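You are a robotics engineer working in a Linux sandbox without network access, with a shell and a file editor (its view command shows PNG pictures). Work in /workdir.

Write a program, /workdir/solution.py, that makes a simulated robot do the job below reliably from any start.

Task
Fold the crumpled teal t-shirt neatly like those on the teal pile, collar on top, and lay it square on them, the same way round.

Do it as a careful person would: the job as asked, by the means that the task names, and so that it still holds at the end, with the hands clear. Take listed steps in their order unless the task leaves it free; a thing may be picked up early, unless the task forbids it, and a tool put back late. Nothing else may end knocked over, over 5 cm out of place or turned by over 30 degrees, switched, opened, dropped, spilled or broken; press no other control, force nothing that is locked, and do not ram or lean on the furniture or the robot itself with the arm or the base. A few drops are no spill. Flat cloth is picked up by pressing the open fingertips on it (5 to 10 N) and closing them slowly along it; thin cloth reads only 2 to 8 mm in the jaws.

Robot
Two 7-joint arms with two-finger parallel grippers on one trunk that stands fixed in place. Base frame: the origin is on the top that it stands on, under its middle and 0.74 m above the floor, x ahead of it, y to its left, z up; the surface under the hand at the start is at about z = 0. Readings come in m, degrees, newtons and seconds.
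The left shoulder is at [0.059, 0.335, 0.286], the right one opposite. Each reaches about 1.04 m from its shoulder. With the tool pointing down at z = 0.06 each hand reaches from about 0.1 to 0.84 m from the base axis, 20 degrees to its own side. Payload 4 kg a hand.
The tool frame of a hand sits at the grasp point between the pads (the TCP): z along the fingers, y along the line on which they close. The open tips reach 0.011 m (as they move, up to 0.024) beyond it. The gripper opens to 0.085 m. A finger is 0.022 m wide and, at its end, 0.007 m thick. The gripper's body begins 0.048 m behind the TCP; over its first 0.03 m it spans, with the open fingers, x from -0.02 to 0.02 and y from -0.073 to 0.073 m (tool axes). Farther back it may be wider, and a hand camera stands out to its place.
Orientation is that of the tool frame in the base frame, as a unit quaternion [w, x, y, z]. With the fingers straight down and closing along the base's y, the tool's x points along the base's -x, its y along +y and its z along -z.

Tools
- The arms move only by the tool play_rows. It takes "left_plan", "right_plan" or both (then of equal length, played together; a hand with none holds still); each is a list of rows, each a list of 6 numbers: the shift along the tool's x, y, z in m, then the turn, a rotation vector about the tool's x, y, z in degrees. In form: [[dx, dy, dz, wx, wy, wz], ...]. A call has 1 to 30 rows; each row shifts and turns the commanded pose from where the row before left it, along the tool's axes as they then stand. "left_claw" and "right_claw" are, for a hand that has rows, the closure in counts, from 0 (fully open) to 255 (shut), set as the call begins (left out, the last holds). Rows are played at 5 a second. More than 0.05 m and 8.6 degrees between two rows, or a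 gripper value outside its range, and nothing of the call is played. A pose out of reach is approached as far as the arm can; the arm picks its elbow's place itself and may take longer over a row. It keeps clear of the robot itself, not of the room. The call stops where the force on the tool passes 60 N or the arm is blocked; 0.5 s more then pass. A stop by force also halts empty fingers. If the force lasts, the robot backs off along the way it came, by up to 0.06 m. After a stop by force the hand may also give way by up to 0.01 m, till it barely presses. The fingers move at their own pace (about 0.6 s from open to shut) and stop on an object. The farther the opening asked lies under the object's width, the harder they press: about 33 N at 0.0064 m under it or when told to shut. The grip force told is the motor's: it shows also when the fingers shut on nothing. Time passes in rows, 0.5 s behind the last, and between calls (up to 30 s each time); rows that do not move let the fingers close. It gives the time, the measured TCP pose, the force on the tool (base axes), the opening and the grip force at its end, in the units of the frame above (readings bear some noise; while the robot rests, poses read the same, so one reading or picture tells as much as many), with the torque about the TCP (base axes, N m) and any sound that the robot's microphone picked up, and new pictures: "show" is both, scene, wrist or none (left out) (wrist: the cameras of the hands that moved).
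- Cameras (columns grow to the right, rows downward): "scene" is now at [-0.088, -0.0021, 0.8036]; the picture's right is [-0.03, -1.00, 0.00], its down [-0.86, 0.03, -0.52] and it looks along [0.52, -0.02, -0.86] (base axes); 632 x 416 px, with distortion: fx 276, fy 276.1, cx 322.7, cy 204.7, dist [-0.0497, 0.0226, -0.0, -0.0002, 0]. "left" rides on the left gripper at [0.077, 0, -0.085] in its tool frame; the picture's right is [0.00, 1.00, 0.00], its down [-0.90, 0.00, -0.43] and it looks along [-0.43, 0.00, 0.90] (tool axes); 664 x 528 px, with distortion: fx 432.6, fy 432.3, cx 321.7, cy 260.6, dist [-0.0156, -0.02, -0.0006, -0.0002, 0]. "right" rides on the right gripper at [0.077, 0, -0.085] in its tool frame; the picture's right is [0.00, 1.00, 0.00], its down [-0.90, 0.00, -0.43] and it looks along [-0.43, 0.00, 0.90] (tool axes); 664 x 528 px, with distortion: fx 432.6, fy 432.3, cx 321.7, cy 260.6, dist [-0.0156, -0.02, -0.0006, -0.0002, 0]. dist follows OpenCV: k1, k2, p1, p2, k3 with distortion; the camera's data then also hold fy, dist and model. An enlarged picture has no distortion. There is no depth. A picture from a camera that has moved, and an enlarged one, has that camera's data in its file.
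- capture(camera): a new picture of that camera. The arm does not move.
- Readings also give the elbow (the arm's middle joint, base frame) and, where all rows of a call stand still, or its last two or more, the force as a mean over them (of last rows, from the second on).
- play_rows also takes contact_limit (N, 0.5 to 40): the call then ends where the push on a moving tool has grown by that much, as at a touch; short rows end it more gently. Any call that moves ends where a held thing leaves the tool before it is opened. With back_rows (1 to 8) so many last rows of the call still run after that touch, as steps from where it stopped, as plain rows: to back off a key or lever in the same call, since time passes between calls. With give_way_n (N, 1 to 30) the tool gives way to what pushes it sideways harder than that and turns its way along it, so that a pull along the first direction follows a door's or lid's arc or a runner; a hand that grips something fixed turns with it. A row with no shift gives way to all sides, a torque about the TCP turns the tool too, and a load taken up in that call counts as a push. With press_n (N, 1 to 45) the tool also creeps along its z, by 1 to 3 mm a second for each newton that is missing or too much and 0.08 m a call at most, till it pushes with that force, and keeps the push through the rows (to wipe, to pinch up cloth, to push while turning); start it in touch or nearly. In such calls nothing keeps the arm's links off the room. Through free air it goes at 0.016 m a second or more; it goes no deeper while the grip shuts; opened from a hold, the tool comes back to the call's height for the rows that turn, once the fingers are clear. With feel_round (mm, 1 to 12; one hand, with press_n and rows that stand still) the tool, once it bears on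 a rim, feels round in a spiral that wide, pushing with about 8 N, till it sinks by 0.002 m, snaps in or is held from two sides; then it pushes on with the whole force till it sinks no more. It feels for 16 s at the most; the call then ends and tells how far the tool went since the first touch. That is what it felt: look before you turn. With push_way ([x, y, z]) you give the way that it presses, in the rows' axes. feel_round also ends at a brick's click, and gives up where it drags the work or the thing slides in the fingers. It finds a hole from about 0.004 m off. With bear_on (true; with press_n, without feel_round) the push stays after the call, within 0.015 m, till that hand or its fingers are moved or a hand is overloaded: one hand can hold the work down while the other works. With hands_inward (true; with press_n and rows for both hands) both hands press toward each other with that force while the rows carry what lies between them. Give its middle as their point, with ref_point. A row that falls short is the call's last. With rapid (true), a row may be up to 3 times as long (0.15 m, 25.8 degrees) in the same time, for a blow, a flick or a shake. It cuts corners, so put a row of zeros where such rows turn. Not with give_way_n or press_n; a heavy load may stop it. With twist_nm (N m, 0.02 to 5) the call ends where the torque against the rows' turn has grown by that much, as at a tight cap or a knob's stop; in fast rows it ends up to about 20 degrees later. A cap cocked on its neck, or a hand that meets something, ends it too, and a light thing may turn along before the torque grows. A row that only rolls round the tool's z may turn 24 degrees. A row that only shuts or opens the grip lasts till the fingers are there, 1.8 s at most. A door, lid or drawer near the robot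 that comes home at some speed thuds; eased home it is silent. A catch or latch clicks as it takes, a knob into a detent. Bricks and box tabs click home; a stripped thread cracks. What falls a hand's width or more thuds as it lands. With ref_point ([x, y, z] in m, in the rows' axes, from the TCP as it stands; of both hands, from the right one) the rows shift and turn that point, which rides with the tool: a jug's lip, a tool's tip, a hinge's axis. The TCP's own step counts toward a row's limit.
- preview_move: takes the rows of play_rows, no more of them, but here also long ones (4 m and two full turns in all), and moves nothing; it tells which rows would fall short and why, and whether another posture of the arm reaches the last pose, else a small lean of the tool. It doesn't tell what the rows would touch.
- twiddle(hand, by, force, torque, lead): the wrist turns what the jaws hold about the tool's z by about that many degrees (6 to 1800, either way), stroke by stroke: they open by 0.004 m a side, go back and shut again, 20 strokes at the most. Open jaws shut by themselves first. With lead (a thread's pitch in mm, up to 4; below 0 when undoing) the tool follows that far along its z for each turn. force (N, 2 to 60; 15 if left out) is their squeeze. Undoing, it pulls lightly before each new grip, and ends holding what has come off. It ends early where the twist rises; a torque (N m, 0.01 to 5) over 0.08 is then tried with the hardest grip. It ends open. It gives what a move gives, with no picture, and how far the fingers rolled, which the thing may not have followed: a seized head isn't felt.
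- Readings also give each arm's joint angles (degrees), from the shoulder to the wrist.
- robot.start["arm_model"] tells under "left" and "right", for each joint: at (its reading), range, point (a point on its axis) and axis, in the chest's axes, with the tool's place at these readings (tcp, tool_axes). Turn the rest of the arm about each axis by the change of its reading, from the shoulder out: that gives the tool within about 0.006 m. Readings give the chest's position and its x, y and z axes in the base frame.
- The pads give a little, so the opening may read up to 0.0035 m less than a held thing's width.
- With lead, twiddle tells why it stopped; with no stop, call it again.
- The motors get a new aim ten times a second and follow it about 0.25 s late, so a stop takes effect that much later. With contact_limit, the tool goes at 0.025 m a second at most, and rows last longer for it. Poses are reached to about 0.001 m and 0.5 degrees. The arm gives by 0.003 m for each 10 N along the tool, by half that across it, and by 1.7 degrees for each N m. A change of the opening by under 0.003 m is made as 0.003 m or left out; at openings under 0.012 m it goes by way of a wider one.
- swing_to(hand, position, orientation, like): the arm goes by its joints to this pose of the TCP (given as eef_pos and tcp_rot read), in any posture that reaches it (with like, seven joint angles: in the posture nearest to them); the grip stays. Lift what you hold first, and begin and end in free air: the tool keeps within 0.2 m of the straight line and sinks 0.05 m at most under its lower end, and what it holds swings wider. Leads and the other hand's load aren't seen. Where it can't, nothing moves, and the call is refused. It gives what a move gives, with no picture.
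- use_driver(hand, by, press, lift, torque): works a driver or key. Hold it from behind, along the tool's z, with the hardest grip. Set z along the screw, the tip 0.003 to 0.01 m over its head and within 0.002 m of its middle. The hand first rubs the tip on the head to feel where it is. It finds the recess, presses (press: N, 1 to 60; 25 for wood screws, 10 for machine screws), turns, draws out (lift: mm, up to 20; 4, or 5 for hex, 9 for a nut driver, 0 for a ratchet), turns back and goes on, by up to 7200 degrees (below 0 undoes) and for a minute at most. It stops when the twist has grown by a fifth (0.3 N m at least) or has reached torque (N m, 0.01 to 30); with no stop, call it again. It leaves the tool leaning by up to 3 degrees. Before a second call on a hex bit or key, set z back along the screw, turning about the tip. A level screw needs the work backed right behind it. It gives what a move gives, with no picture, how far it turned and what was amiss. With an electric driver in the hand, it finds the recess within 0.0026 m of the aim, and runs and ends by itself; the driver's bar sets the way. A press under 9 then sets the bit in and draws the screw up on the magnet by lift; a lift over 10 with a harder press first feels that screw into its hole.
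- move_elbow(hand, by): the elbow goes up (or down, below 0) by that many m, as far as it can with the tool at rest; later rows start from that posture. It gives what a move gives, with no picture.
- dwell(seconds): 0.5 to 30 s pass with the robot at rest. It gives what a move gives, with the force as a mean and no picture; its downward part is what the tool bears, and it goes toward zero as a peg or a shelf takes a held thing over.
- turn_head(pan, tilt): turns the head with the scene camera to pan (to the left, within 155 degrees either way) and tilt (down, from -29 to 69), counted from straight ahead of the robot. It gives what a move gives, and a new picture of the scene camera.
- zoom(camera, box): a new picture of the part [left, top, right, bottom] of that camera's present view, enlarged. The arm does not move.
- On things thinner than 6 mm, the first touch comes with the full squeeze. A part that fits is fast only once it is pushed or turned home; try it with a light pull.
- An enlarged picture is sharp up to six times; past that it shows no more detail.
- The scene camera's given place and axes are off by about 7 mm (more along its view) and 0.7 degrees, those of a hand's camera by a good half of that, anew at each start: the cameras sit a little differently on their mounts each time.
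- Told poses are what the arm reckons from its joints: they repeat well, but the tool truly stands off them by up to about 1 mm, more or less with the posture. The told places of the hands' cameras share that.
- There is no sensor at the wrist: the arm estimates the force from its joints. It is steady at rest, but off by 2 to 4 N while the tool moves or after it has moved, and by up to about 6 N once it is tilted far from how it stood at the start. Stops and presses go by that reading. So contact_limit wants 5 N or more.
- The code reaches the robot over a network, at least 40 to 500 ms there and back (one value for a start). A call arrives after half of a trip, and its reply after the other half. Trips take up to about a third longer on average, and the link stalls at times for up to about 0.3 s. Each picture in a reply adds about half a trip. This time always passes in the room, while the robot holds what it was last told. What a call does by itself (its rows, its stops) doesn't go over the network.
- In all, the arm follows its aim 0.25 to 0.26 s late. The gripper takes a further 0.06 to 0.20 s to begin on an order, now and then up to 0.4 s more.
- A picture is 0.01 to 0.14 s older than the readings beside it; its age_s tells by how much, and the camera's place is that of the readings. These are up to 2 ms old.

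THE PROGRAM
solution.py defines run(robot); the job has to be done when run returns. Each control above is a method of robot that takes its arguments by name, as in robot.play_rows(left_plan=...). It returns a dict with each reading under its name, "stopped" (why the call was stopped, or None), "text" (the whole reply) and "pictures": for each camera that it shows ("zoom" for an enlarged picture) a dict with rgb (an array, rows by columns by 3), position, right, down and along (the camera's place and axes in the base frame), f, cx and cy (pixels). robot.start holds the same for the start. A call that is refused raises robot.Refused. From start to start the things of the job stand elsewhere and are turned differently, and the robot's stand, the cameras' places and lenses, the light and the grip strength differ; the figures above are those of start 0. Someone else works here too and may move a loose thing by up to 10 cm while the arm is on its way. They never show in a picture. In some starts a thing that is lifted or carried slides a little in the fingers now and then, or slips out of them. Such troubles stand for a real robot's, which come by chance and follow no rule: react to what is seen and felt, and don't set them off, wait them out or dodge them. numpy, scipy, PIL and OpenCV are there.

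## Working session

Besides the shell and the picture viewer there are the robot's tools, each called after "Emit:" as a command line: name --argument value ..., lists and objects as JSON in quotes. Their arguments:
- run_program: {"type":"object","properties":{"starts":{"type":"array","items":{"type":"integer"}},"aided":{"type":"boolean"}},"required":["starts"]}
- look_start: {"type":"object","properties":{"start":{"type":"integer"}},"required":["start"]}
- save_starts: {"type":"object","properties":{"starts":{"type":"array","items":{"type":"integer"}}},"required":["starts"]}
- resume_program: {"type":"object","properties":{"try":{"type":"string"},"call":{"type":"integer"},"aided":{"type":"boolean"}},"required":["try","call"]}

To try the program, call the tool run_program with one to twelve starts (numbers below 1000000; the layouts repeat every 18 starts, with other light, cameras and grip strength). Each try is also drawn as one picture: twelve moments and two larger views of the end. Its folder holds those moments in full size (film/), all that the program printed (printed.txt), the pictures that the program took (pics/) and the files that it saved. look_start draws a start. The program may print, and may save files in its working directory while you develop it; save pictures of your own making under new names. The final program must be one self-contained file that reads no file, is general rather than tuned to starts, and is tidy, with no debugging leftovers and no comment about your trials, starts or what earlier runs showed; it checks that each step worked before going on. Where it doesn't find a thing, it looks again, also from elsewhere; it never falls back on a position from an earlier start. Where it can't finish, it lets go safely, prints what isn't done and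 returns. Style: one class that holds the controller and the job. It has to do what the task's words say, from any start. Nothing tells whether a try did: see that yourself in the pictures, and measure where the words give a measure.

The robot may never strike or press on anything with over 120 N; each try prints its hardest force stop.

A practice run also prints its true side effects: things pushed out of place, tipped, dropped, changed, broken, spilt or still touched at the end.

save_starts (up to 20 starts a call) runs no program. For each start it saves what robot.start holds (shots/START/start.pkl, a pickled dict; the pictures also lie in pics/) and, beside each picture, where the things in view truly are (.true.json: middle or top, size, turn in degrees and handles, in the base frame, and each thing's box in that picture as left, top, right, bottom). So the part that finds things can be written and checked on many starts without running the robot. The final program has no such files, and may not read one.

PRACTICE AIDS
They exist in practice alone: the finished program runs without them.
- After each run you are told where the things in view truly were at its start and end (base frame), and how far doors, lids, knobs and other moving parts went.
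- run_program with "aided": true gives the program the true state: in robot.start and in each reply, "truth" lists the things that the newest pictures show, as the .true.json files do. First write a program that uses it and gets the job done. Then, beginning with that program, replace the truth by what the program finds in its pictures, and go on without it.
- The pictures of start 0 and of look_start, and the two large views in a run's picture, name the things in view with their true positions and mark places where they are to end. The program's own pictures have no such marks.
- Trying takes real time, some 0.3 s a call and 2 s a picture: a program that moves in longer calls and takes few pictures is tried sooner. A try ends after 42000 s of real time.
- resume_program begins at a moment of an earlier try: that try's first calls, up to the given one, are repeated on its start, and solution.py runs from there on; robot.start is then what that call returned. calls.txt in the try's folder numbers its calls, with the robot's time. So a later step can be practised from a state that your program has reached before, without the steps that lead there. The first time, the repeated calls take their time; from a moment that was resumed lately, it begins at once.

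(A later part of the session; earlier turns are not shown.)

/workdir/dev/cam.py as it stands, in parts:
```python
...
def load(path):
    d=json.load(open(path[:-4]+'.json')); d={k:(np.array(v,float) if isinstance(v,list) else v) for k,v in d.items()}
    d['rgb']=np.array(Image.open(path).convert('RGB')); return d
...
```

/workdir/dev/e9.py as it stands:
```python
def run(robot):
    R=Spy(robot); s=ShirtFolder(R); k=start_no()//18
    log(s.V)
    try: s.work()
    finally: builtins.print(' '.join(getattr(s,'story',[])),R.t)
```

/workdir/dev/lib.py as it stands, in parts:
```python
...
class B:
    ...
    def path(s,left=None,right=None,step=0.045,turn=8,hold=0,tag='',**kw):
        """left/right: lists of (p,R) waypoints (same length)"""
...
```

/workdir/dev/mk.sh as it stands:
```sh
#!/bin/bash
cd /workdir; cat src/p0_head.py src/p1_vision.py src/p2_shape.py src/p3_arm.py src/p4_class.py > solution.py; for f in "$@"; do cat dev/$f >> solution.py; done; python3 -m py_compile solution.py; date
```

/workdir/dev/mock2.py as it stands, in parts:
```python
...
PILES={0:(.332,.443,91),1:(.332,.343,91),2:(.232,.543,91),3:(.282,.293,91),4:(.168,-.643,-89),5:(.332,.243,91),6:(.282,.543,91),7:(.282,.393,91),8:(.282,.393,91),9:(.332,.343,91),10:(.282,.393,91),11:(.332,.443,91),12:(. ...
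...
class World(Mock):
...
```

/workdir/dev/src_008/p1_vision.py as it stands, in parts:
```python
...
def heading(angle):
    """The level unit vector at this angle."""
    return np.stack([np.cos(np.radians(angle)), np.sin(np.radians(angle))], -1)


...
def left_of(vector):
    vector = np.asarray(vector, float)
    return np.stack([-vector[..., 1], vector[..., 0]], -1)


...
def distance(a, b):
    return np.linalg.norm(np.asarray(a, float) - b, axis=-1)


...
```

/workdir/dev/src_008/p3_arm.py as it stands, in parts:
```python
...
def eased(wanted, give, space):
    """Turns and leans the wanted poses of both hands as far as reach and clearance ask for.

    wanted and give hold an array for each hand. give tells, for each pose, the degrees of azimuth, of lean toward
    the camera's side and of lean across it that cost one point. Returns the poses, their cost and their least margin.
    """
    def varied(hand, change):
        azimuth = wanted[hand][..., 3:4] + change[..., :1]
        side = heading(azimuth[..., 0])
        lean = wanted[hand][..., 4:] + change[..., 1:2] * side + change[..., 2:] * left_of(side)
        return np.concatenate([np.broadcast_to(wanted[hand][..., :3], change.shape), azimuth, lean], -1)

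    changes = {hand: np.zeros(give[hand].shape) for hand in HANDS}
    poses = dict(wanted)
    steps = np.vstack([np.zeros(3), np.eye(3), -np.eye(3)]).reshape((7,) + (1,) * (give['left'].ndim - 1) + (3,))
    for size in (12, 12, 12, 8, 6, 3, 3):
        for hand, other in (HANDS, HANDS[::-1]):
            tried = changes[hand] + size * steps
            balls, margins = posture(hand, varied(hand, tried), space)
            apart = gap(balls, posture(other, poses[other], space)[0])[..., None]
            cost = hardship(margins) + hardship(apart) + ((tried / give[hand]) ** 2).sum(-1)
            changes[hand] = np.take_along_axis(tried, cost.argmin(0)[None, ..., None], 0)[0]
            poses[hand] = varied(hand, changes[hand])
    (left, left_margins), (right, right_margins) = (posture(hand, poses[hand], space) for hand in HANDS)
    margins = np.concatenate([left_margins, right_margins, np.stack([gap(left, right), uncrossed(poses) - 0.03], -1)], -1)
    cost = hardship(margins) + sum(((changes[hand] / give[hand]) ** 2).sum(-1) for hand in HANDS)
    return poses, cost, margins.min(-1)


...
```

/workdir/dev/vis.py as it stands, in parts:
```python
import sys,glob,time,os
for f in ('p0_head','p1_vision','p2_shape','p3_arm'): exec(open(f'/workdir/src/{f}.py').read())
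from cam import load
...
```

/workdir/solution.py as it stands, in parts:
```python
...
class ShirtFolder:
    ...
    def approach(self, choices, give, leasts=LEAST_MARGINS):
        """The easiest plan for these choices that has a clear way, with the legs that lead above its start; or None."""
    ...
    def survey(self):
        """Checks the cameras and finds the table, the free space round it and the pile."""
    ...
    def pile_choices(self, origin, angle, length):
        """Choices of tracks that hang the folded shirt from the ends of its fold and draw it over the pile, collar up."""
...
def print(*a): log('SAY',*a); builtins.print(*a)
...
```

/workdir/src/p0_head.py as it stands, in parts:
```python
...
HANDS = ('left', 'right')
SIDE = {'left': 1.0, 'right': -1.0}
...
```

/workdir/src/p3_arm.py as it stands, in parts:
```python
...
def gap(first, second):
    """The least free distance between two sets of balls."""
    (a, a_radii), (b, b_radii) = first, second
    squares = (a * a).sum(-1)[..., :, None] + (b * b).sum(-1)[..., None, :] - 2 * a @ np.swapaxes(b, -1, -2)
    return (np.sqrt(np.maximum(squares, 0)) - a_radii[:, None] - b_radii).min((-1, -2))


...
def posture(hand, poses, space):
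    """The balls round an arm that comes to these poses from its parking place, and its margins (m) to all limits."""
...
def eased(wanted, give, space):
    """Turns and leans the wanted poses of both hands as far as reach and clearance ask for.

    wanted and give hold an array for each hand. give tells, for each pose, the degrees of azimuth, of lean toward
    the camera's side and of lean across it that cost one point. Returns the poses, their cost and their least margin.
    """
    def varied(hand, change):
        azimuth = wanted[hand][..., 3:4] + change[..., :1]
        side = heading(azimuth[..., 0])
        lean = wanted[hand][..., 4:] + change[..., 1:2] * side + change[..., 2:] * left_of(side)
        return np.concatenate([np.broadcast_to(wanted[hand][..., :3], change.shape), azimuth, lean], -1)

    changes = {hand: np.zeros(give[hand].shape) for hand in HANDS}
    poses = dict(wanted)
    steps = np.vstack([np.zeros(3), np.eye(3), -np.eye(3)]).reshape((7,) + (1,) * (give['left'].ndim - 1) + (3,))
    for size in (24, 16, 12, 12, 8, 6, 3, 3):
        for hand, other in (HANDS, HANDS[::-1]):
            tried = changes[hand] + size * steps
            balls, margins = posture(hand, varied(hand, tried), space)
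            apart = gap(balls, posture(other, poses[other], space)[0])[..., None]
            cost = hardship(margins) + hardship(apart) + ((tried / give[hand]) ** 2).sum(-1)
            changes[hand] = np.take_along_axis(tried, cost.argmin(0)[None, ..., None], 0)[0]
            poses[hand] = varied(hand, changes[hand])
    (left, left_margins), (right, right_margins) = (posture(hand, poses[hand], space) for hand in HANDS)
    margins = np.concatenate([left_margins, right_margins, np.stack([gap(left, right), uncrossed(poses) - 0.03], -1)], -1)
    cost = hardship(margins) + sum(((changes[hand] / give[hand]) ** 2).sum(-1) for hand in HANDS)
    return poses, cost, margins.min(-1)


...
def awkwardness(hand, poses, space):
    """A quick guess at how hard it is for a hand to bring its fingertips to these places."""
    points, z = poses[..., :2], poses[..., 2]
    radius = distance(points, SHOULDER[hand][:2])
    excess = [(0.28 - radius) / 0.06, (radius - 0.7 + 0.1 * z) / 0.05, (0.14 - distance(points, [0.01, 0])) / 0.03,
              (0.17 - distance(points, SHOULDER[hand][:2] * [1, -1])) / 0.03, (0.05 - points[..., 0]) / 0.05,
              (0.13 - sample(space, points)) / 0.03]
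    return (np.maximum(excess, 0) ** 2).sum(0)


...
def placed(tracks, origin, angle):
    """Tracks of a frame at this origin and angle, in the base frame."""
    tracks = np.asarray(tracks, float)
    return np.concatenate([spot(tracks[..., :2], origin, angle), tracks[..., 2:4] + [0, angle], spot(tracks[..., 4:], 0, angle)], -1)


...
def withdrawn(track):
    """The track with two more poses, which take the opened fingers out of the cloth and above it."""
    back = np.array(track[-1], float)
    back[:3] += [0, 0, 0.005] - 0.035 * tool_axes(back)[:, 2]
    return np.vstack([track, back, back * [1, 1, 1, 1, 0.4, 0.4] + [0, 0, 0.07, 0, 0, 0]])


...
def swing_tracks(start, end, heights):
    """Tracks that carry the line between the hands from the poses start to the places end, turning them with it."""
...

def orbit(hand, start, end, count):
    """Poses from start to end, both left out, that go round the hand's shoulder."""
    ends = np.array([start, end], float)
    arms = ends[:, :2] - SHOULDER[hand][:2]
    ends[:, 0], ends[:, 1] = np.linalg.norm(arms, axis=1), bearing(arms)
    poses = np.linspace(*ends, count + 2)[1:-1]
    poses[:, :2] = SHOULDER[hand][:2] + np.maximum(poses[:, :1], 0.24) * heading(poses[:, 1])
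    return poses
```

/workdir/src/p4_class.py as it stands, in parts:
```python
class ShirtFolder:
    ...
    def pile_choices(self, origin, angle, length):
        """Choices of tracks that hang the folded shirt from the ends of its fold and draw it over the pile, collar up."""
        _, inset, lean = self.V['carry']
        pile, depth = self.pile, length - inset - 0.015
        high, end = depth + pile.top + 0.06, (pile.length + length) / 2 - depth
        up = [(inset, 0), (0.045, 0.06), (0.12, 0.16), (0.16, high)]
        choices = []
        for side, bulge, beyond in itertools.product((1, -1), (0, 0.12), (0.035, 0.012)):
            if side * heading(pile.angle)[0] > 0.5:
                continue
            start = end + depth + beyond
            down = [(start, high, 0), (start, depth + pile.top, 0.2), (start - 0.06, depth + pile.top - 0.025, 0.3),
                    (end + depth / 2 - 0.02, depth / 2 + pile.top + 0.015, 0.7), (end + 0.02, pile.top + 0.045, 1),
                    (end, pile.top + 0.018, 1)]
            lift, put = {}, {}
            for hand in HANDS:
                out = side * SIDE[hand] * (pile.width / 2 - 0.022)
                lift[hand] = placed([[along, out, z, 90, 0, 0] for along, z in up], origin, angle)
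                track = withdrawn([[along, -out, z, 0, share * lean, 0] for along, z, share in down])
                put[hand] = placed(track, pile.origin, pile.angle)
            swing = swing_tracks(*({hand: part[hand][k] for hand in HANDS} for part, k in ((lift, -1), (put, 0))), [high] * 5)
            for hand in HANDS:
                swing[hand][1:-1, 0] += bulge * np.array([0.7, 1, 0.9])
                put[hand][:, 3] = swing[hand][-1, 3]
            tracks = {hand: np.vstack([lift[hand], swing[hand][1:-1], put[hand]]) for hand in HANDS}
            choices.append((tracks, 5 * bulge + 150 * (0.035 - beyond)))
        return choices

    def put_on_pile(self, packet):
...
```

```bash
cd /workdir/dev; for l in 0 2 4 13 15 7; do echo "-- $l"; grep -E "^   (flat|spread|line):|hub" /tmp/m_start$l/log.txt | cut -c1-420; done; grep -E "no plan|not clear|SAY|==" /tmp/m_start4/log.txt | head -24 | cut -c1-250
```

```text
-- 0
   hub [0.325 0.002] 
   line: [0.48 0.25]-120:0.0 [ 0.08 -0.15]30:0.0 [ 0.25 -0.29]75:0.0 [0.32 0.29]-90:0.0 [0.08 0.15]-30:0.0 
   spread: [ 0.46 -0.05]165:0.0 [0.46 0.04]-165:0.0 [0.19 0.05]-30:0.1 [ 0.2  -0.06]30:0.1 [0.49 0.  ]-180:0.1 
   flat: [0.4  0.15]-105:4.3 [ 0.4  -0.15]105:5.1 [0.32 0.18]-90:6.4 [ 0.16 -0.02]-30:6.4 [0.25 0.19]-75:6.5 [0.21 0.18]-60:7.2 [0.15 0.01]15:7.5 [ 0.21 -0.19]60:8.3 [0.14 0.  ]0:8.6 [ 0.15 -0.02]-15:9.3 [0.52 0.  ]-180:80.0 [ 0.25 -0.19]75:80.8 [ 0.32 -0.17]90:81.1 [0.51 0.06]-165:81.9 [ 0.51 -0.06]165:82.1 [ 0.43 -0.27]120:83.4
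-- 2
   hub [0.3   0.002] 
   line: [0.4  0.28]-105:0.0 [ 0.4  -0.27]105:0.0 [0.3  0.29]-90:0.0 [ 0.3 -0.3]90:0.0 [0.41 0.25]-120:0.0 
   spread: [ 0.39 -0.06]165:2.4 [0.39 0.05]-165:2.4 [ 0.12 -0.05]30:2.7 [0.12 0.05]-30:2.7 [0.4 0. ]-180:2.9 
   flat: [ 0.15 -0.2 ]60:26.0 [ 0.25 -0.16]90:87.8 [0.25 0.16]-90:87.8 [0.31 0.13]-105:88.2 [ 0.31 -0.12]105:88.2 [0.2  0.19]-75:89.3 [ 0.2  -0.19]75:89.4 [0.45 0.  ]-180:92.0 [0.15 0.19]-60:94.3 [0.35 0.05]-120:95.4 [ 0.35 -0.06]120:95.5 [ 0.44 -0.09]165:96.1 [0.44 0.08]-165:96.2 [0.38 0.29]-135:96.5 [ 0.4  -0.26]135:96.6 [0.4  0.19]-150:97.1
-- 4
   hub [0.325 0.027] 
   line: [0.48 0.25]-120:0.0 [ 0.08 -0.15]30:0.0 [ 0.54 -0.21]135:0.0 [0.54 0.2 ]-135:0.0 [ 0.25 -0.29]75:0.0 
   spread: [ 0.46 -0.05]165:0.0 [0.46 0.04]-165:0.0 [0.51 0.  ]-180:0.0 [ 0.18 -0.05]30:0.2 [ 0.19 -0.05]15:0.2 
   flat: [0.52 0.  ]-180:80.0 [ 0.41 -0.16]105:80.4 [0.41 0.15]-105:80.4 [ 0.25 -0.19]75:80.6 [0.25 0.19]-75:80.6 [0.34 0.16]-90:80.7 [ 0.34 -0.16]90:80.7 [0.14 0.  ]0:81.1 [0.21 0.18]-60:81.5 [ 0.21 -0.19]60:81.5 [0.51 0.06]-165:81.8 [ 0.51 -0.06]165:81.9 [ 0.15 -0.02]-15:82.0 [0.15 0.01]15:82.0 [ 0.44 -0.26]120:82.4 [0.44 0.26]-120:82.4
-- 13
   hub [0.288 0.04 ] 
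   line: [0.58 0.14]-150:0.0 [ 0.2  -0.24]60:0.0 [ 0.12 -0.17]45:0.0 [ 0.21 -0.24]75:0.0 [0.59 0.14]-165:0.1 
   spread: [0.43 0.04]135:0.3 [0.39 0.  ]120:0.5 [0.21 0.26]-45:1.0 [ 0.15 -0.02]30:1.4 [0.41 0.24]-120:2.3 
   flat: [0.12 0.04]30:11.5 [ 0.19 -0.01]45:14.0 [0.19 0.23]-60:15.1 [0.18 0.23]-45:15.2 [0.4  0.29]-120:16.7 [ 0.25 -0.07]60:19.1 [0.45 0.25]-135:85.1 [0.48 0.18]-150:87.0 [0.5  0.04]150:88.1 [ 0.39 -0.06]120:89.4 [0.48 0.01]135:89.6 [0.11 0.05]15:89.6 [ 0.32 -0.11]105:89.6 [ 0.26 -0.14]90:89.6 [ 0.21 -0.16]75:89.9 [0.19 0.2 ]-75:91.3
-- 15
   hub [ 0.35 -0.21] 
   line: [0.51 0.1 ]-135:0.1 [0.12 0.1 ]-45:0.1 [0.51 0.13]-120:0.2 [0.15 0.13]-60:0.2 [ 0.05 -0.14]0:0.2 
   spread: [ 0.2  -0.31]30:0.7 [ 0.22 -0.31]45:0.8 [ 0.21 -0.3 ]15:0.8 [ 0.24 -0.32]0:1.2 [ 0.48 -0.27]-165:1.7 
   flat: [ 0.14 -0.05]-30:9.0 [ 0.18 -0.07]-45:16.0 [ 0.15 -0.09]-15:17.5 [ 0.21 -0.04]-60:21.9 [ 0.45 -0.05]-120:22.7 [ 0.46 -0.06]-135:23.6 [0.41 0.  ]-105:27.5 [ 0.39 -0.39]105:87.0 [ 0.34 -0.39]90:88.1 [ 0.4  -0.36]120:90.1 [ 0.52 -0.1 ]-165:90.7 [ 0.52 -0.16]-180:92.3 [ 0.49 -0.1 ]-150:94.3 [ 0.3 -0.4]75:95.4 [ 0.29 -0.02]-75:96.0 [ 0.54 -0.26]165:97.1
-- 7
   hub [0.325 0.002] 
   line: [ 0.25 -0.29]75:0.0 [ 0.32 -0.3 ]90:0.0 [ 0.4  -0.27]105:0.0 [ 0.46 -0.26]120:0.0 [0.46 0.26]-120:0.0 
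   spread: [ 0.41 -0.06]165:0.5 [ 0.18 -0.05]15:0.6 [0.16 0.04]-30:0.6 [ 0.16 -0.05]30:0.6 [0.43 0.03]-165:0.8 
   flat: [0.35 0.13]-105:9.2 [0.29 0.16]-90:11.0 [0.22 0.19]-75:12.1 [ 0.12 -0.05]-30:12.4 [ 0.22 -0.19]75:12.8 [0.19 0.18]-60:13.6 [ 0.18 -0.2 ]60:16.2 [0.11 0.  ]0:19.6 [0.49 0.  ]-180:82.4 [ 0.28 -0.16]90:83.4 [ 0.35 -0.15]105:83.7 [ 0.11 -0.02]-15:86.4 [ 0.4  -0.29]120:87.9 [ 0.49 -0.07]165:88.1 [0.49 0.06]-165:88.2 [ 0.41 -0.25]135:88.7
== survey
== draw_out
== take_far_tip
== spread_by_cuff
   not clear 0.0 r.joint=-0.024@41/53[  0.09  -0.13   0.08 157.96   1.95   4.03] r.miss=-0.014@43/53[  0.11  -0.14   0.13 149.8   -7.26   8.53]
   not clear 0.0 r.joint=-0.024@41/53[  0.09  -0.13   0.08 157.96   1.95   4.03] r.miss=-0.014@43/53[  0.11  -0.14   0.13 149.8   -7.26   8.53]
   not clear 0.0 l.trunk=-0.020@37/59[  0.03  -0.04   0.11 -80.34 -22.63  -6.21] l.joint=-0.100@58/59[   0.32    0.24    0.35 -192.53   -0.11   13.34]
   not clear 0.0 l.trunk=-0.020@31/53[  0.03  -0.04   0.11 -81.14 -22.66  -6.23] l.joint=-0.099@52/53[   0.32    0.24    0.35 -192.53   -0.11   13.34] gap=-0.014@26/53[  0.04  -0.1    0.02 -58.35  -2.3   -3.06][  0.3    0.21   0.02 -34.56  -3.91   2.
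   not clear 0.0 l.trunk=-0.022@36/58[  0.02  -0.03   0.12  69.16 -25.97  -5.85]
   not clear 0.0 l.trunk=-0.022@31/53[  0.02  -0.03   0.12  69.16 -25.97  -5.85]
   not clear -0.008 r.joint=-0.024@41/53[  0.09  -0.13   0.08 157.96   1.95   4.03] r.miss=-0.014@43/53[  0.11  -0.14   0.13 149.8   -7.26   8.53]
   not clear -0.008 r.joint=-0.024@41/53[  0.09  -0.13   0.08 157.96   1.95   4.03] r.miss=-0.014@43/53[  0.11  -0.14   0.13 149.8   -7.26   8.53]
   not clear -0.008 l.trunk=-0.020@37/59[  0.03  -0.04   0.11 -80.34 -22.63  -6.21] l.joint=-0.100@58/59[   0.32    0.24    0.35 -192.53   -0.11   13.34]
   not clear -0.008 l.trunk=-0.020@31/53[  0.03  -0.04   0.11 -81.14 -22.66  -6.23] l.joint=-0.099@52/53[   0.32    0.24    0.35 -192.53   -0.11   13.34] gap=-0.014@26/53[  0.04  -0.1    0.02 -58.35  -2.3   -3.06][  0.3    0.21   0.02 -34.56  -3.91  
   not clear -0.008 l.trunk=-0.022@36/58[  0.02  -0.03   0.12  69.16 -25.97  -5.85]
   not clear -0.008 l.trunk=-0.022@31/53[  0.02  -0.03   0.12  69.16 -25.97  -5.85]
SAY Starting this step again: the hands cannot reach the cloth there
== let_go
== spread_by_cuff
   not clear 0.0 r.joint=-0.024@42/54[  0.09  -0.13   0.08 158.15   1.94   4.03] r.miss=-0.014@44/54[  0.11  -0.14   0.13 150.    -7.29   8.5 ]
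   not clear 0.0 r.joint=-0.024@42/54[  0.09  -0.13   0.08 158.15   1.94   4.03] r.miss=-0.014@44/54[  0.11  -0.14   0.13 150.    -7.29   8.5 ]
   not clear 0.0 l.trunk=-0.020@37/59[  0.03  -0.04   0.11 -80.14 -20.54  -4.8 ] l.joint=-0.096@58/59[   0.32    0.24    0.35 -192.26   -0.17   13.34]
   not clear 0.0 l.trunk=-0.021@31/52[  0.02  -0.03   0.12 -83.98 -23.06  -5.09] l.joint=-0.095@51/52[   0.32    0.24    0.35 -192.26   -0.17   13.34] gap=-0.012@26/52[  0.04  -0.1    0.02 -58.67  -2.36  -2.86][  0.3    0.21   0.02 -35.19  -3.86   2.
   not clear 0.0 l.trunk=-0.021@35/57[  0.02  -0.03   0.11  67.92 -22.17  -4.02]
```

```bash
cd /workdir/dev && cat > state.py <<'E'
"""get(layout) -> (ns, folder) surveyed on the mock (cached), without places"""
import pickle,os,sys,numpy as np
from mock2 import World,PILES
def get(l,ns=None):
    os.makedirs('/tmp/s_start0',exist_ok=True); os.chdir('/tmp/s_start0')
    if ns is None: ns={}; exec(compile(open('/workdir/solution.py').read(),'/workdir/solution.py','exec'),ns); ns['log']=lambda *a:ns['LOG'] and print(*a); ns['LOG']=False
    m=World(ns,l,0); s=ns['ShirtFolder'](ns['Spy'](m)); f=f'/tmp/state{l}.pkl'
    if not os.path.exists(f):
        s.plan_places=lambda:None; s.places={}; s.survey(); del s.plan_places
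        d={k:v for k,v in vars(s).items() if k!='robot'}; d['space']=d['space'].astype(np.float32); pickle.dump(d,open(f,'wb'))
    vars(s).update(pickle.load(open(f,'rb'))); return ns,s
if __name__=='__main__':
    for l in map(int,sys.argv[1:]): get(l)
E
cat > t_put.py <<'E'
from state import *
import time
for l in map(int,sys.argv[2:]):
    ns,s=get(l); g=ns; print('layout',l,s.pile.centre,round(s.pile.angle))
    for a in eval(sys.argv[1]):
        ns['LOG']=len(eval(sys.argv[1]))<3; t=time.time()
        p=s.approach(s.pile_choices(np.array([0.3,0]),a,0.222),ns['PILING'],(0.0,))
        print('  ',a,p and (round(p.cost,1),p.choice,*[(h[0],t_[0,3:].round(),t_[8,3:].round(),t_[12,3:].round()) for h,t_ in p.tracks.items()]),round(time.time()-t,1))
E
export OMP_NUM_THREADS=1 OPENBLAS_NUM_THREADS=1; (python3 state.py 0 1 2 3 4 5 & python3 state.py 6 7 12 13 15 17; wait); python3 t_put.py '[-90,90]' 4 17 2 2>&1 | cut -c1-260
```

```text
layout 4 [ 0.167 -0.643] 1
   no plan [ 0.032  0.037  0.033  0.03   0.036  0.029  0.028  0.026  0.027  0.027  0.031 -0.004 -0.011 -0.014 -0.006 -0.009] l[   0.08   -0.57    0.06 -266.01   22.99  -42.55] trunk=-0.014 r[  0.08  -0.72   0.06 -89.01  -1.62 -22.03] space=0.022
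   -90 None 0.4
   no plan [ 0.021  0.021  0.022  0.023  0.021  0.023  0.023  0.023  0.023  0.028  0.025 -0.003 -0.014 -0.018 -0.007  0.004] l[  0.08  -0.57   0.06 -86.01  22.78 -39.56] trunk=-0.018 r[  0.08  -0.72   0.06  90.99 -19.79 -12.34] twist=0.024
   90 None 0.4
layout 17 [ 0.167 -0.543] 1
   no plan [ 0.018  0.018  0.024  0.001  0.023  0.024  0.025  0.024  0.025  0.025  0.023  0.018 -0.012 -0.015 -0.006 -0.012] l[  0.08  -0.47   0.06 -85.92  21.35 -18.58] trunk=-0.015 r[  0.08  -0.62   0.06  88.08 -20.08  -1.28] twist=0.028
   -90 None 0.4
   no plan [ 0.025  0.018  0.019  0.023  0.022  0.022  0.023  0.023  0.025  0.025  0.023  0.018 -0.012 -0.015 -0.006 -0.012] l[  0.08  -0.47   0.06 -85.92  21.35 -18.58] trunk=-0.015 r[  0.08  -0.62   0.06  88.08 -20.08  -1.28] twist=0.028
   90 None 0.4
layout 2 [0.233 0.543] 181
   not clear 0.0 r.trunk=-0.022@53/87[  0.1    0.35   0.3   73.44 -28.25  34.54] gap=-0.084@61/87[  0.09   0.61   0.3   90.93 -40.47  28.34][ 0.09  0.47  0.3  77.93  6.48 30.32]
   not clear 0.0 r.trunk=-0.003@58/80[ 0.09  0.47  0.24 90.93  9.4  24.46] gap=-0.085@54/80[  0.09   0.61   0.3   90.93 -40.47  28.34][ 0.09  0.47  0.3  77.93  6.48 30.32]
   not clear 0.0 r.trunk=-0.021@64/97[  0.1    0.35   0.3   81.78 -30.9   29.8 ] gap=-0.072@71/97[  0.09   0.6    0.3  -90.88 -46.09  31.  ][  0.09   0.45   0.3  105.54   5.05  28.98]
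   not clear 0.0 r.trunk=-0.003@52/85[  0.12   0.36   0.3   79.74 -26.69  22.96] gap=-0.086@60/85[  0.11   0.61   0.29  90.93 -37.58  29.09][ 0.11  0.47  0.29 99.03  6.84 29.67]
   not clear 0.0 r.trunk=-0.007@63/92[ 0.14  0.4   0.3  92.64  9.68 26.23] gap=-0.069@62/92[  0.18   0.52   0.3  -98.93 -35.73   8.82][ 0.15  0.38  0.3  88.57  9.55 25.58]
   not clear 0.0 gap=-0.086@55/80[  0.11   0.61   0.29  90.93 -37.58  29.09][ 0.11  0.47  0.29 99.03  6.84 29.67]
   not clear 0.0 r.trunk=-0.003@63/96[  0.12   0.36   0.3   81.92 -24.7   21.87] gap=-0.084@71/96[  0.11   0.61   0.29 -87.57 -44.47  30.34][  0.11   0.47   0.29 104.13   7.23  28.86]
   not clear 0.0 gap=-0.087@68/93[  0.11   0.61   0.29 -87.57 -44.47  30.34][  0.11   0.47   0.29 104.13   7.23  28.86]
   -90 None 2.0
   not clear 0.0 l.space=-0.041@46/70[  0.11   0.51   0.3  -68.8    0.19 -17.09] r.trunk=-0.000@53/70[  0.09   0.47   0.27 -77.07 -39.98  31.66] gap=-0.010@31/70[  0.21   0.21   0.3  -16.56  -5.39  -8.99][ 0.35  0.19  0.3  -9.9  -9.14  4.83]
   not clear 0.0 r.trunk=-0.000@51/68[  0.09   0.47   0.27 -77.07 -39.98  31.66] gap=-0.008@30/68[  0.24   0.21   0.3  -16.4   -2.65  -2.16][ 0.38  0.19  0.3  -9.54 -9.1   8.42]
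   not clear 0.0 l.space=-0.032@72/108[  0.11   0.51   0.3  -68.8    0.19 -17.09] r.trunk=-0.006@88/108[ 0.1   0.47  0.23 92.13  8.43 26.38] gap=-0.084@88/108[  0.1    0.61   0.23 -86.67 -40.82  27.48][ 0.1   0.47  0.23 92.13  8.43 26.38]
   not clear 0.0 l.space=-0.045@45/66[  0.13   0.51   0.3  -66.8    4.33 -17.73] gap=-0.010@31/66[  0.21   0.21   0.3  -16.56  -4.89  -7.76][ 0.35  0.19  0.3  -9.9  -8.63  6.06]
   not clear 0.0 r.trunk=-0.006@82/102[ 0.1   0.47  0.23 92.13  8.43 26.38] gap=-0.083@75/102[  0.12   0.59   0.3  -84.12 -42.34  24.47][  0.13   0.45   0.3  109.88   9.35  28.14]
   not clear 0.0 gap=-0.007@30/65[  0.25   0.21   0.3  -16.4   -2.16  -0.97][ 0.39  0.19  0.3  -9.54 -9.1   8.42]
   not clear 0.0 l.space=-0.033@70/109[  0.13   0.51   0.3  -66.8    4.86 -24.03] gap=-0.065@83/109[  0.11   0.61   0.3  -89.07 -48.58  35.21][  0.11   0.47   0.3  105.93  11.68  28.29]
   not clear 0.0 gap=-0.083@77/101[  0.11   0.61   0.29 -86.07 -40.35  25.47][  0.11   0.47   0.29 102.33   2.79  29.43]
   90 None 2.1
```

```bash
cd /workdir/dev && cat > t_grid.py <<'E'
from state import *
import itertools
for l in map(int,sys.argv[1:]):
    ns,s=get(l); globals().update({k:ns[k] for k in 'posture gap HANDS hardship'.split()}); print('layout',l,s.pile.centre,round(s.pile.angle))
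    tr=s.pile_choices(np.array([0.3,0]),s.pile.angle-180,0.222)[0][0]; far='right' if s.pile.centre[1]>0 else 'left'; near=HANDS[far=='left']
    G=np.array([(a,b) for a in range(-60,61,10) for b in range(-60,61,10) if np.hypot(a,b)<=66]); N=np.array(list(itertools.product((-30,-15,0,15,30),repeat=2)))
    for i in (7,8,10,12):
        out=[]
        for af,an in itertools.product((90,-90),repeat=2):
            F=np.tile(tr[far][i],(len(G),1)); F[:,4:]=G; F[:,3]=af; Q=np.tile(tr[near][i],(len(N),1)); Q[:,4:]=N; Q[:,3]=an
            (bf,rf),mf=posture(far,F,s.space); (bn,rn),mn=posture(near,Q,s.space)
            g=gap((bf[:,None],rf),(bn[None],rn)); m=np.minimum(np.minimum(mf.min(-1)[:,None],mn.min(-1)[None]),g)
            sc=np.minimum(m,0.02)-1e-5*(np.hypot(*G.T)[:,None]+np.hypot(*N.T)[None]); a,b=np.unravel_index(sc.argmax(),m.shape); out.append(f'{af},{an}: {m[a,b]:.3f} {G[a]} {N[b]}')
        print('  ',i,tr[far][i,:3].round(2),*out,sep=' | ')
E
export OMP_NUM_THREADS=1 OPENBLAS_NUM_THREADS=1; python3 t_grid.py 0 7 12 6 2 4 17 13 3 2>&1 | cut -c1-260
```

```text
layout 0 [0.333 0.443] 181
   | 7 | [0.19 0.37 0.3 ] | 90,90: 0.020 [-10  20] [-15   0] | 90,-90: 0.022 [-10  40] [  0 -15] | -90,90: 0.020 [-30  30] [-15   0] | -90,-90: 0.020 [-30  30] [  0 -15]
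   | 8 | [0.19 0.37 0.24] | 90,90: 0.027 [-20  20] [-15   0] | 90,-90: 0.027 [-20  40] [-15 -15] | -90,90: 0.028 [-30  30] [-15   0] | -90,-90: 0.028 [-30  30] [-15   0]
   | 10 | [0.34 0.37 0.16] | 90,90: 0.028 [ 0 20] [0 0] | 90,-90: 0.020 [20 20] [-15 -15] | -90,90: 0.023 [ 0 20] [0 0] | -90,-90: 0.021 [ 0 20] [0 0]
   | 12 | [0.42 0.37 0.06] | 90,90: 0.026 [ 0 20] [0 0] | 90,-90: 0.020 [30 10] [-15   0] | -90,90: 0.026 [ 0 20] [0 0] | -90,-90: 0.021 [ 0 20] [0 0]
layout 7 [0.283 0.393] 181
   | 7 | [0.14 0.32 0.3 ] | 90,90: 0.016 [-60  20] [-15 -15] | 90,-90: 0.016 [-60  20] [-15 -15] | -90,90: 0.016 [-60  20] [-15 -15] | -90,-90: 0.016 [-60  20] [-15 -15]
   | 8 | [0.14 0.32 0.24] | 90,90: 0.020 [-60  20] [-15 -15] | 90,-90: 0.020 [-60  20] [-15 -15] | -90,90: 0.020 [-60  20] [-15 -15] | -90,-90: 0.020 [-60  20] [-15 -15]
   | 10 | [0.29 0.32 0.16] | 90,90: 0.028 [ 0 20] [0 0] | 90,-90: 0.025 [-20  20] [ 15 -15] | -90,90: 0.021 [-10  10] [0 0] | -90,-90: 0.023 [-10  20] [0 0]
   | 12 | [0.37 0.32 0.06] | 90,90: 0.028 [ 0 20] [0 0] | 90,-90: 0.024 [-20  20] [ 15 -15] | -90,90: 0.027 [ 0 10] [0 0] | -90,-90: 0.021 [ 0 20] [0 0]
layout 12 [0.283 0.443] 181
   | 7 | [0.14 0.37 0.3 ] | 90,90: 0.017 [-50  30] [ 15 -30] | 90,-90: 0.017 [-50  30] [-15 -15] | -90,90: 0.017 [-50  30] [-30  15] | -90,-90: 0.017 [-50  30] [-15 -15]
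   | 8 | [0.14 0.37 0.24] | 90,90: 0.018 [-50  20] [  0 -15] | 90,-90: 0.018 [-50  20] [-15 -15] | -90,90: 0.018 [-50  20] [  0 -15] | -90,-90: 0.018 [-50  20] [-15 -15]
   | 10 | [0.29 0.37 0.16] | 90,90: 0.027 [ 0 20] [0 0] | 90,-90: 0.020 [20 20] [-15 -15] | -90,90: 0.024 [-10  20] [0 0] | -90,-90: 0.023 [-10  20] [0 0]
   | 12 | [0.37 0.37 0.06] | 90,90: 0.027 [ 0 20] [0 0] | 90,-90: 0.020 [20 20] [-15 -15] | -90,90: 0.030 [ 0 20] [0 0] | -90,-90: 0.021 [ 0 20] [0 0]
layout 6 [0.283 0.543] 181
   | 7 | [0.14 0.47 0.3 ] | 90,90: 0.022 [-20  40] [0 0] | 90,-90: 0.021 [-40  50] [-30   0] | -90,90: 0.027 [-40  40] [0 0] | -90,-90: 0.027 [-40  40] [-30   0]
   | 8 | [0.14 0.47 0.24] | 90,90: 0.025 [-20  30] [0 0] | 90,-90: 0.021 [-50  40] [-15   0] | -90,90: 0.020 [-30  40] [0 0] | -90,-90: 0.020 [-30  40] [-15   0]
   | 10 | [0.29 0.47 0.15] | 90,90: 0.029 [ 0 30] [0 0] | 90,-90: 0.028 [ 0 50] [0 0] | -90,90: 0.023 [ 0 40] [0 0] | -90,-90: 0.023 [ 0 40] [0 0]
   | 12 | [0.37 0.47 0.06] | 90,90: 0.034 [10 30] [0 0] | 90,-90: 0.028 [ 0 50] [0 0] | -90,90: 0.051 [ 0 40] [0 0] | -90,-90: 0.051 [ 0 40] [0 0]
layout 2 [0.233 0.543] 181
   | 7 | [0.09 0.47 0.3 ] | 90,90: 0.024 [-50  40] [0 0] | 90,-90: 0.008 [-50  40] [-30   0] | -90,90: -0.002 [-40  30] [0 0] | -90,-90: -0.002 [-40  30] [-15   0]
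   | 8 | [0.09 0.47 0.24] | 90,90: 0.017 [-40  30] [0 0] | 90,-90: 0.011 [-50  40] [-15  15] | -90,90: -0.001 [-50  30] [0 0] | -90,-90: -0.001 [-50  30] [-15   0]
   | 10 | [0.24 0.47 0.15] | 90,90: 0.040 [ 0 30] [0 0] | 90,-90: 0.028 [-30  40] [0 0] | -90,90: 0.032 [-10  40] [0 0] | -90,-90: 0.029 [-10  40] [0 0]
   | 12 | [0.32 0.47 0.06] | 90,90: 0.032 [ 0 30] [0 0] | 90,-90: 0.028 [ 0 50] [0 0] | -90,90: 0.023 [ 0 30] [0 0] | -90,-90: 0.023 [ 0 30] [0 0]
layout 4 [ 0.167 -0.643] 1
   | 7 | [ 0.31 -0.57  0.3 ] | 90,90: 0.037 [  0 -60] [0 0] | 90,-90: 0.038 [  0 -60] [0 0] | -90,90: 0.037 [  0 -60] [0 0] | -90,-90: 0.038 [  0 -60] [0 0]
   | 8 | [ 0.31 -0.57  0.24] | 90,90: 0.036 [  0 -60] [0 0] | 90,-90: 0.051 [  0 -60] [0 0] | -90,90: 0.027 [ 10 -50] [0 0] | -90,-90: 0.027 [ 10 -50] [0 0]
   | 10 | [ 0.16 -0.57  0.16] | 90,90: 0.033 [-20 -50] [-15 -15] | 90,-90: 0.027 [-20 -50] [-15   0] | -90,90: 0.024 [-10 -60] [-15 -15] | -90,-90: 0.027 [-20 -50] [-15   0]
   | 12 | [ 0.08 -0.57  0.06] | 90,90: 0.017 [-30 -50] [-30   0] | 90,-90: 0.017 [-30 -50] [-15 -15] | -90,90: 0.022 [-30 -50] [-30   0] | -90,-90: 0.032 [-30 -50] [-30 -15]
layout 17 [ 0.167 -0.543] 1
   | 7 | [ 0.31 -0.47  0.3 ] | 90,90: 0.031 [  0 -50] [0 0] | 90,-90: 0.031 [  0 -50] [0 0] | -90,90: 0.027 [  0 -50] [0 0] | -90,-90: 0.030 [  0 -40] [0 0]
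   | 8 | [ 0.31 -0.47  0.24] | 90,90: 0.022 [  0 -40] [0 0] | 90,-90: 0.022 [  0 -40] [0 0] | -90,90: 0.027 [  0 -50] [0 0] | -90,-90: 0.052 [  0 -40] [0 0]
   | 10 | [ 0.16 -0.47  0.16] | 90,90: 0.021 [-30 -30] [-15   0] | 90,-90: 0.021 [-30 -30] [0 0] | -90,90: 0.025 [-20 -50] [-15   0] | -90,-90: 0.037 [-20 -30] [0 0]
   | 12 | [ 0.08 -0.47  0.06] | 90,90: 0.001 [-50 -30] [-15   0] | 90,-90: 0.001 [-50 -30] [0 0] | -90,90: 0.022 [-40 -40] [-30  15] | -90,-90: 0.032 [-40 -30] [0 0]
layout 13 [0.548 0.36 ] 136
   | 7 | [0.39 0.41 0.3 ] | 90,90: 0.041 [20 30] [0 0] | 90,-90: 0.041 [20 30] [0 0] | -90,90: 0.038 [ 0 40] [0 0] | -90,-90: 0.038 [ 0 40] [0 0]
   | 8 | [0.39 0.41 0.24] | 90,90: 0.041 [10 30] [0 0] | 90,-90: 0.041 [10 30] [0 0] | -90,90: 0.023 [10 30] [0 0] | -90,-90: 0.023 [10 30] [0 0]
   | 10 | [0.5  0.3  0.16] | 90,90: 0.050 [10 20] [0 0] | 90,-90: 0.038 [10 20] [0 0] | -90,90: 0.046 [10 20] [0 0] | -90,-90: 0.038 [10 20] [0 0]
   | 12 | [0.56 0.25 0.06] | 90,90: 0.032 [10 10] [0 0] | 90,-90: 0.030 [10 10] [0 0] | -90,90: 0.032 [10 10] [0 0] | -90,-90: 0.032 [10 10] [0 0]
layout 3 [0.283 0.293] 181
   | 7 | [0.14 0.22 0.3 ] | 90,90: 0.016 [-20   0] [-30 -30] | 90,-90: 0.016 [ 0 20] [-30 -30] | -90,90: 0.016 [-30  30] [-30 -30] | -90,-90: 0.016 [-30  30] [-30 -30]
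   | 8 | [0.14 0.22 0.24] | 90,90: 0.015 [-20   0] [-30 -30] | 90,-90: 0.015 [ 0 20] [-30 -30] | -90,90: 0.015 [-30  20] [-30 -30] | -90,-90: 0.015 [-30  20] [-30 -30]
   | 10 | [0.29 0.22 0.16] | 90,90: 0.028 [ 0 20] [0 0] | 90,-90: 0.021 [30 10] [-15   0] | -90,90: 0.024 [-10   0] [0 0] | -90,-90: 0.021 [ 0 20] [0 0]
   | 12 | [0.37 0.22 0.06] | 90,90: 0.028 [ 0 20] [0 0] | 90,-90: 0.021 [30 10] [-15   0] | -90,90: 0.029 [0 0] [0 0] | -90,-90: 0.021 [ 0 20] [0 0]
```

```bash
cd /workdir/src && cat > ../dev/ed.py <<'E'
def sub(f,a,b):
    f='/workdir/'+f if '/' in f else '/workdir/src/'+f
    s=open(f).read(); assert s.count(a)==1,(f,a[:60],s.count(a)); open(f,'w').write(s.replace(a,b))
def between(f,a,z,b):
    f='/workdir/'+f if '/' in f else '/workdir/src/'+f
    s=open(f).read(); assert s.count(a)==1,(f,a[:60],s.count(a)); i=s.index(a); j=s.index(z,i); open(f,'w').write(s[:i]+b+s[j:])
H,V,S,A,C='p0_head.py','p1_vision.py','p2_shape.py','p3_arm.py','p4_class.py'
E
cd ../dev; python3 - <<'E'
from ed import *
sub(A,'for size in (24, 16, 12, 12, 8, 6, 3, 3):','for size in (12, 12, 12, 8, 6, 3, 3):')
sub(A,'def orbit(','''def reaching_across(hand, track):
    """The track with the hand leaning round the front of the other arm where it reaches over to that arm's side."""
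    track, beyond = np.array(track), -SIDE[hand] * track[:, 1] - 0.15
    track[:, 4] += np.clip(beyond / 0.1, 0, 1) * np.minimum(120 * (track[:, 0] - 0.32) - track[:, 4], 0)
    track[:, 5] -= SIDE[hand] * 115 * np.maximum(beyond, 0)
    return track


def orbit(''')
sub(A,"(0.14 - distance(points, [0.01, 0])) / 0.03","(0.17 - distance(points, [0.01, 0])) / 0.03")
sub(A,"(0.05 - points[..., 0]) / 0.05","(0.1 - points[..., 0]) / 0.05")
between(C,"            lift, put = {}, {}\n","            choices.append((tracks, 5 * bulge","""            lift, put = {}, {}
            for hand in HANDS:
                out = side * SIDE[hand] * (pile.width / 2 - 0.022)
                track = withdrawn([[along, -out, z, 0, share * lean, 0] for along, z, share in down])
                put[hand] = reaching_across(hand, placed(track, pile.origin, pile.angle))
                inward = np.clip(0.5 * put[hand][-3, 4:] @ left_of(heading(pile.angle)), -20, 20)
                lift[hand] = placed([[along, out, z, 90, 0, -inward] for along, z in up], origin, angle)
            ends = [{hand: part[hand][k] for hand in HANDS} for part, k in ((lift, -1), (put, 0))]
            tracks = swing_tracks(*ends, [high] * 5)
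            for hand, swing in tracks.items():
                swing[:, 0] += bulge * np.array([0, 0.7, 1, 0.9, 0])
                put[hand][:, 3] = swing[-1, 3]
                tracks[hand] = np.vstack([lift[hand], reaching_across(hand, swing[1:-1]), put[hand]])
""")
E
./mk.sh devwrap.py e9.py; export OMP_NUM_THREADS=1 OPENBLAS_NUM_THREADS=1; python3 t_put.py '[-105,-90,90,105,135,180]' 4 17 > /tmp/a.txt 2>&1 & python3 t_put.py '[-105,-75,-30,0,60,90]' 2 6 7 12 3 2>&1 | cut -c1-260; wait; cut -c1-260 /tmp/a.txt
```

```text
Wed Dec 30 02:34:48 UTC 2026
layout 2 [0.233 0.543] 181
   -105 (np.float64(1.3), 2, ('l', array([-15.,  -0.,   0.]), array([91., -4., -0.]), array([ 91., -20.,  -0.])), ('r', array([-15.,  18.,  -5.]), array([ 91., -55.,  36.]), array([ 91., -20.,  41.]))) 0.5
   -75 (np.float64(1.4), 2, ('l', array([15., -0., -0.]), array([91., -4., -0.]), array([ 91., -20.,  -0.])), ('r', array([15., 18.,  5.]), array([ 91., -55.,  36.]), array([ 91., -20.,  41.]))) 0.7
   -30 (np.float64(0.9), 0, ('l', array([60., -3., -5.]), array([91., -4., -0.]), array([ 91., -20.,  -0.])), ('r', array([60.,  6., 11.]), array([ 91., -55.,  36.]), array([ 91., -20.,  41.]))) 0.5
   0 (np.float64(0.9), 0, ('l', array([90.,  0., -0.]), array([91., -4., -0.]), array([ 91., -20.,  -0.])), ('r', array([90.,  0., 18.]), array([ 91., -55.,  36.]), array([ 91., -20.,  41.]))) 0.5
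   60 (np.float64(1.6), 0, ('l', array([-30.,   7.,  -4.]), array([-80., -16.,  -3.]), array([-89., -20.,  -3.])), ('r', array([150., -37.,  21.]), array([ 88., -58.,  38.]), array([ 91., -20.,  49.]))) 0.5
   90 (np.float64(1.7), 0, ('l', array([ 0.,  8., -0.]), array([-80., -16.,  -3.]), array([-89., -20.,  -3.])), ('r', array([180., -42.,   0.]), array([ 88., -58.,  38.]), array([ 91., -20.,  49.]))) 0.5
layout 6 [0.283 0.543] 181
   -105 (np.float64(0.7), 0, ('l', array([-15.,   0.,  -0.]), array([91., -4., -0.]), array([ 91., -20.,  -0.])), ('r', array([-15.,  18.,  -5.]), array([ 91., -25.,  36.]), array([ 91., -20.,  49.]))) 0.5
   -75 (np.float64(0.5), 0, ('l', array([15.,  0.,  0.]), array([91., -4., -0.]), array([ 91., -20.,  -0.])), ('r', array([15., 18.,  5.]), array([ 91., -25.,  36.]), array([ 91., -20.,  49.]))) 0.4
   -30 (np.float64(0.6), 0, ('l', array([60., -3., -5.]), array([91., -4., -0.]), array([ 91., -20.,  -0.])), ('r', array([60.,  6., 11.]), array([ 91., -25.,  36.]), array([ 91., -20.,  49.]))) 0.4
   0 (np.float64(0.4), 0, ('l', array([-90.,   0.,  -2.]), array([-89., -16.,   3.]), array([-89., -20.,  -0.])), ('r', array([-90.,  -0.,  21.]), array([-89., -31.,  36.]), array([-89., -20.,  49.]))) 0.4
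   60 (np.float64(0.5), 0, ('l', array([-30.,   2.,  -1.]), array([-89., -16.,   3.]), array([-89., -20.,  -0.])), ('r', array([-30., -19.,  11.]), array([-89., -31.,  36.]), array([-89., -20.,  49.]))) 0.4
   90 (np.float64(1.2), 2, ('l', array([0., 2., 0.]), array([-89., -16.,   3.]), array([-89., -20.,  -0.])), ('r', array([  0., -21.,   0.]), array([-89., -31.,  36.]), array([-89., -20.,  49.]))) 0.4
layout 7 [0.283 0.393] 181
   -105 (np.float64(1.1), 0, ('l', array([-15.,  -6.,   2.]), array([ 91., -16., -12.]), array([ 91., -20.,  -0.])), ('r', array([-15.,  12.,  -3.]), array([ 91., -49.,  26.]), array([ 91., -20.,  19.]))) 0.4
   -75 (np.float64(1.1), 0, ('l', array([15., -6., -2.]), array([ 91., -16., -12.]), array([ 91., -20.,  -0.])), ('r', array([15., 12.,  3.]), array([ 91., -49.,  26.]), array([ 91., -20.,  19.]))) 0.4
   -30 (np.float64(1.1), 0, ('l', array([60., -5., -8.]), array([ 91., -16., -12.]), array([ 91., -20.,  -0.])), ('r', array([60.,  5.,  9.]), array([ 91., -49.,  26.]), array([ 91., -20.,  19.]))) 0.4
   0 (np.float64(0.9), 0, ('l', array([90.,  0.,  0.]), array([ 91., -16., -12.]), array([ 91., -20.,  -0.])), ('r', array([-90.,   0.,  10.]), array([-89., -49.,  26.]), array([-89., -20.,  19.]))) 0.4
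   60 (np.float64(1.1), 0, ('l', array([-30.,   8.,  -4.]), array([-89., -16., -12.]), array([-89., -20.,  -4.])), ('r', array([-30., -11.,   6.]), array([-89., -49.,  26.]), array([-89., -20.,  19.]))) 0.4
   90 (np.float64(1.2), 0, ('l', array([0., 9., 0.]), array([-89., -16., -12.]), array([-89., -20.,  -4.])), ('r', array([  0., -13.,   0.]), array([-89., -49.,  26.]), array([-89., -20.,  19.]))) 0.5
layout 12 [0.283 0.443] 181
   -105 (np.float64(1.0), 0, ('l', array([-15.,  -3.,   1.]), array([ 91., -16.,  -4.]), array([ 91., -20.,  -0.])), ('r', array([-15.,  15.,  -4.]), array([ 91., -55.,  24.]), array([ 91., -20.,  29.]))) 0.6
   -75 (np.float64(1.0), 0, ('l', array([15., -3., -1.]), array([ 91., -16.,  -4.]), array([ 91., -20.,  -0.])), ('r', array([15., 15.,  4.]), array([ 91., -55.,  24.]), array([ 91., -20.,  29.]))) 0.5
   -30 (np.float64(1.0), 0, ('l', array([60., -3., -5.]), array([ 91., -16.,  -4.]), array([ 91., -20.,  -0.])), ('r', array([60.,  6., 11.]), array([ 91., -55.,  24.]), array([ 91., -20.,  29.]))) 0.6
   0 (np.float64(0.9), 0, ('l', array([90.,  0., -0.]), array([ 91., -16.,  -4.]), array([ 91., -20.,  -0.])), ('r', array([-90.,   0.,  13.]), array([-89., -55.,  24.]), array([-89., -20.,  29.]))) 0.6
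   60 (np.float64(1.0), 0, ('l', array([-30.,   3.,  -1.]), array([-89., -16.,  -4.]), array([-89., -20.,  -0.])), ('r', array([-30., -16.,   9.]), array([-89., -55.,  24.]), array([-89., -20.,  29.]))) 0.6
   90 (np.float64(1.5), 0, ('l', array([ 0.,  3., -0.]), array([-89., -16.,  -4.]), array([-89., -20.,  -0.])), ('r', array([  0., -19.,   0.]), array([-89., -55.,  24.]), array([-89., -20.,  29.]))) 0.5
layout 3 [0.283 0.293] 181
   -105 (np.float64(1.2), 0, ('l', array([-15.,  -2.,   1.]), array([ 91., -40., -18.]), array([ 91., -20.,  -9.])), ('r', array([-15.,  16.,  -4.]), array([ 91., -16.,  20.]), array([ 91., -20.,  11.]))) 0.7
   -75 (np.float64(1.2), 0, ('l', array([15., -2., -1.]), array([ 91., -40., -18.]), array([ 91., -20.,  -9.])), ('r', array([15., 16.,  4.]), array([ 91., -16.,  20.]), array([ 91., -20.,  11.]))) 0.5
   -30 (np.float64(1.1), 0, ('l', array([ 60.,  -6., -10.]), array([ 91., -40., -18.]), array([ 91., -20.,  -9.])), ('r', array([60.,  5.,  9.]), array([ 91., -16.,  20.]), array([ 91., -20.,  11.]))) 0.5
   0 (np.float64(1.1), 0, ('l', array([90.,  0.,  0.]), array([ 91., -45., -10.]), array([ 91., -20.,  -0.])), ('r', array([-90.,   0.,   4.]), array([-80., -17.,  11.]), array([-89., -20.,   8.]))) 0.5
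   60 (np.float64(1.5), 0, ('l', array([-30.,   3.,  -2.]), array([-89., -45., -10.]), array([-89., -20., -12.])), ('r', array([-30., -14.,   8.]), array([-89., -28.,  20.]), array([-89., -20.,   8.]))) 0.5
   90 (np.float64(1.9), 0, ('l', array([0., 4., 0.]), array([-89., -45., -10.]), array([-89., -20., -12.])), ('r', array([  0., -16.,   0.]), array([-89., -28.,  20.]), array([-89., -20.,   8.]))) 0.5
layout 4 [ 0.167 -0.643] 1
   -105 (np.float64(2.5), 0, ('l', array([-16.,  19.,  -5.]), array([-89.,  -1., -54.]), array([-89., -29., -54.])), ('r', array([165., -30.,   8.]), array([91.,  4.,  0.]), array([ 91., -24.,  -6.]))) 0.9
   -90 None 1.7
   90 (np.float64(2.5), 0, ('l', array([-180.,  -36.,   -0.]), array([-89.,  -1., -54.]), array([-89., -29., -54.])), ('r', array([ 0., 14.,  0.]), array([91.,  4.,  0.]), array([ 91., -24.,  -6.]))) 0.6
   105 (np.float64(2.5), 2, ('l', array([ 15., -21.,  -6.]), array([ 91.,  -1., -54.]), array([ 91., -34., -48.])), ('r', array([15., -0., -0.]), array([91.,  4.,  0.]), array([ 91., -24.,  -6.]))) 0.6
   135 (np.float64(2.5), 2, ('l', array([ 45., -16., -16.]), array([ 91.,  -1., -54.]), array([ 91., -34., -48.])), ('r', array([45., -0., -0.]), array([91.,  4.,  0.]), array([ 91., -24.,  -6.]))) 0.6
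   180 (np.float64(2.1), 0, ('l', array([ 90.,  -0., -20.]), array([ 91.,  -1., -54.]), array([ 91., -34., -48.])), ('r', array([90.,  0.,  2.]), array([91.,  4.,  0.]), array([ 91., -24.,  -6.]))) 0.9
layout 17 [ 0.167 -0.543] 1
   -105 (np.float64(0.5), 0, ('l', array([-15.,  17.,  -5.]), array([-89.,  -1., -36.]), array([-89., -29., -25.])), ('r', array([-15.,  -3.,   1.]), array([-89.,   4.,   0.]), array([-89.,  20.,   0.]))) 0.4
   -90 (np.float64(0.5), 0, ('l', array([ 0., 21.,  0.]), array([-89.,  -1., -36.]), array([-89., -29., -25.])), ('r', array([ 0., -0., -0.]), array([-89.,   4.,   0.]), array([-89.,  20.,   0.]))) 0.4
   90 (np.float64(3.7), 2, ('l', array([  0., -22.,   0.]), array([ 91.,  -4., -41.]), array([ 82., -53., -33.])), ('r', array([ 0.,  0., -0.]), array([91.,  4.,  0.]), array([ 91., -16.,  -8.]))) 0.9
   105 (np.float64(3.0), 0, ('l', array([ 15., -21.,  -6.]), array([ 91.,  -4., -41.]), array([ 82., -53., -33.])), ('r', array([15.,  0.,  0.]), array([91.,  4.,  0.]), array([ 91., -16.,  -8.]))) 0.7
   135 (np.float64(3.6), 2, ('l', array([ 45., -16., -16.]), array([ 91.,  -4., -41.]), array([ 82., -53., -33.])), ('r', array([45.,  0.,  0.]), array([91.,  4.,  0.]), array([ 91., -16.,  -8.]))) 1.1
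   180 (np.float64(1.2), 0, ('l', array([-90.,  -0., -21.]), array([-89.,  -1., -36.]), array([-89., -29., -25.])), ('r', array([-90.,   0.,   0.]), array([-89.,   4.,   0.]), array([-89.,  20.,   0.]))) 0.5
```

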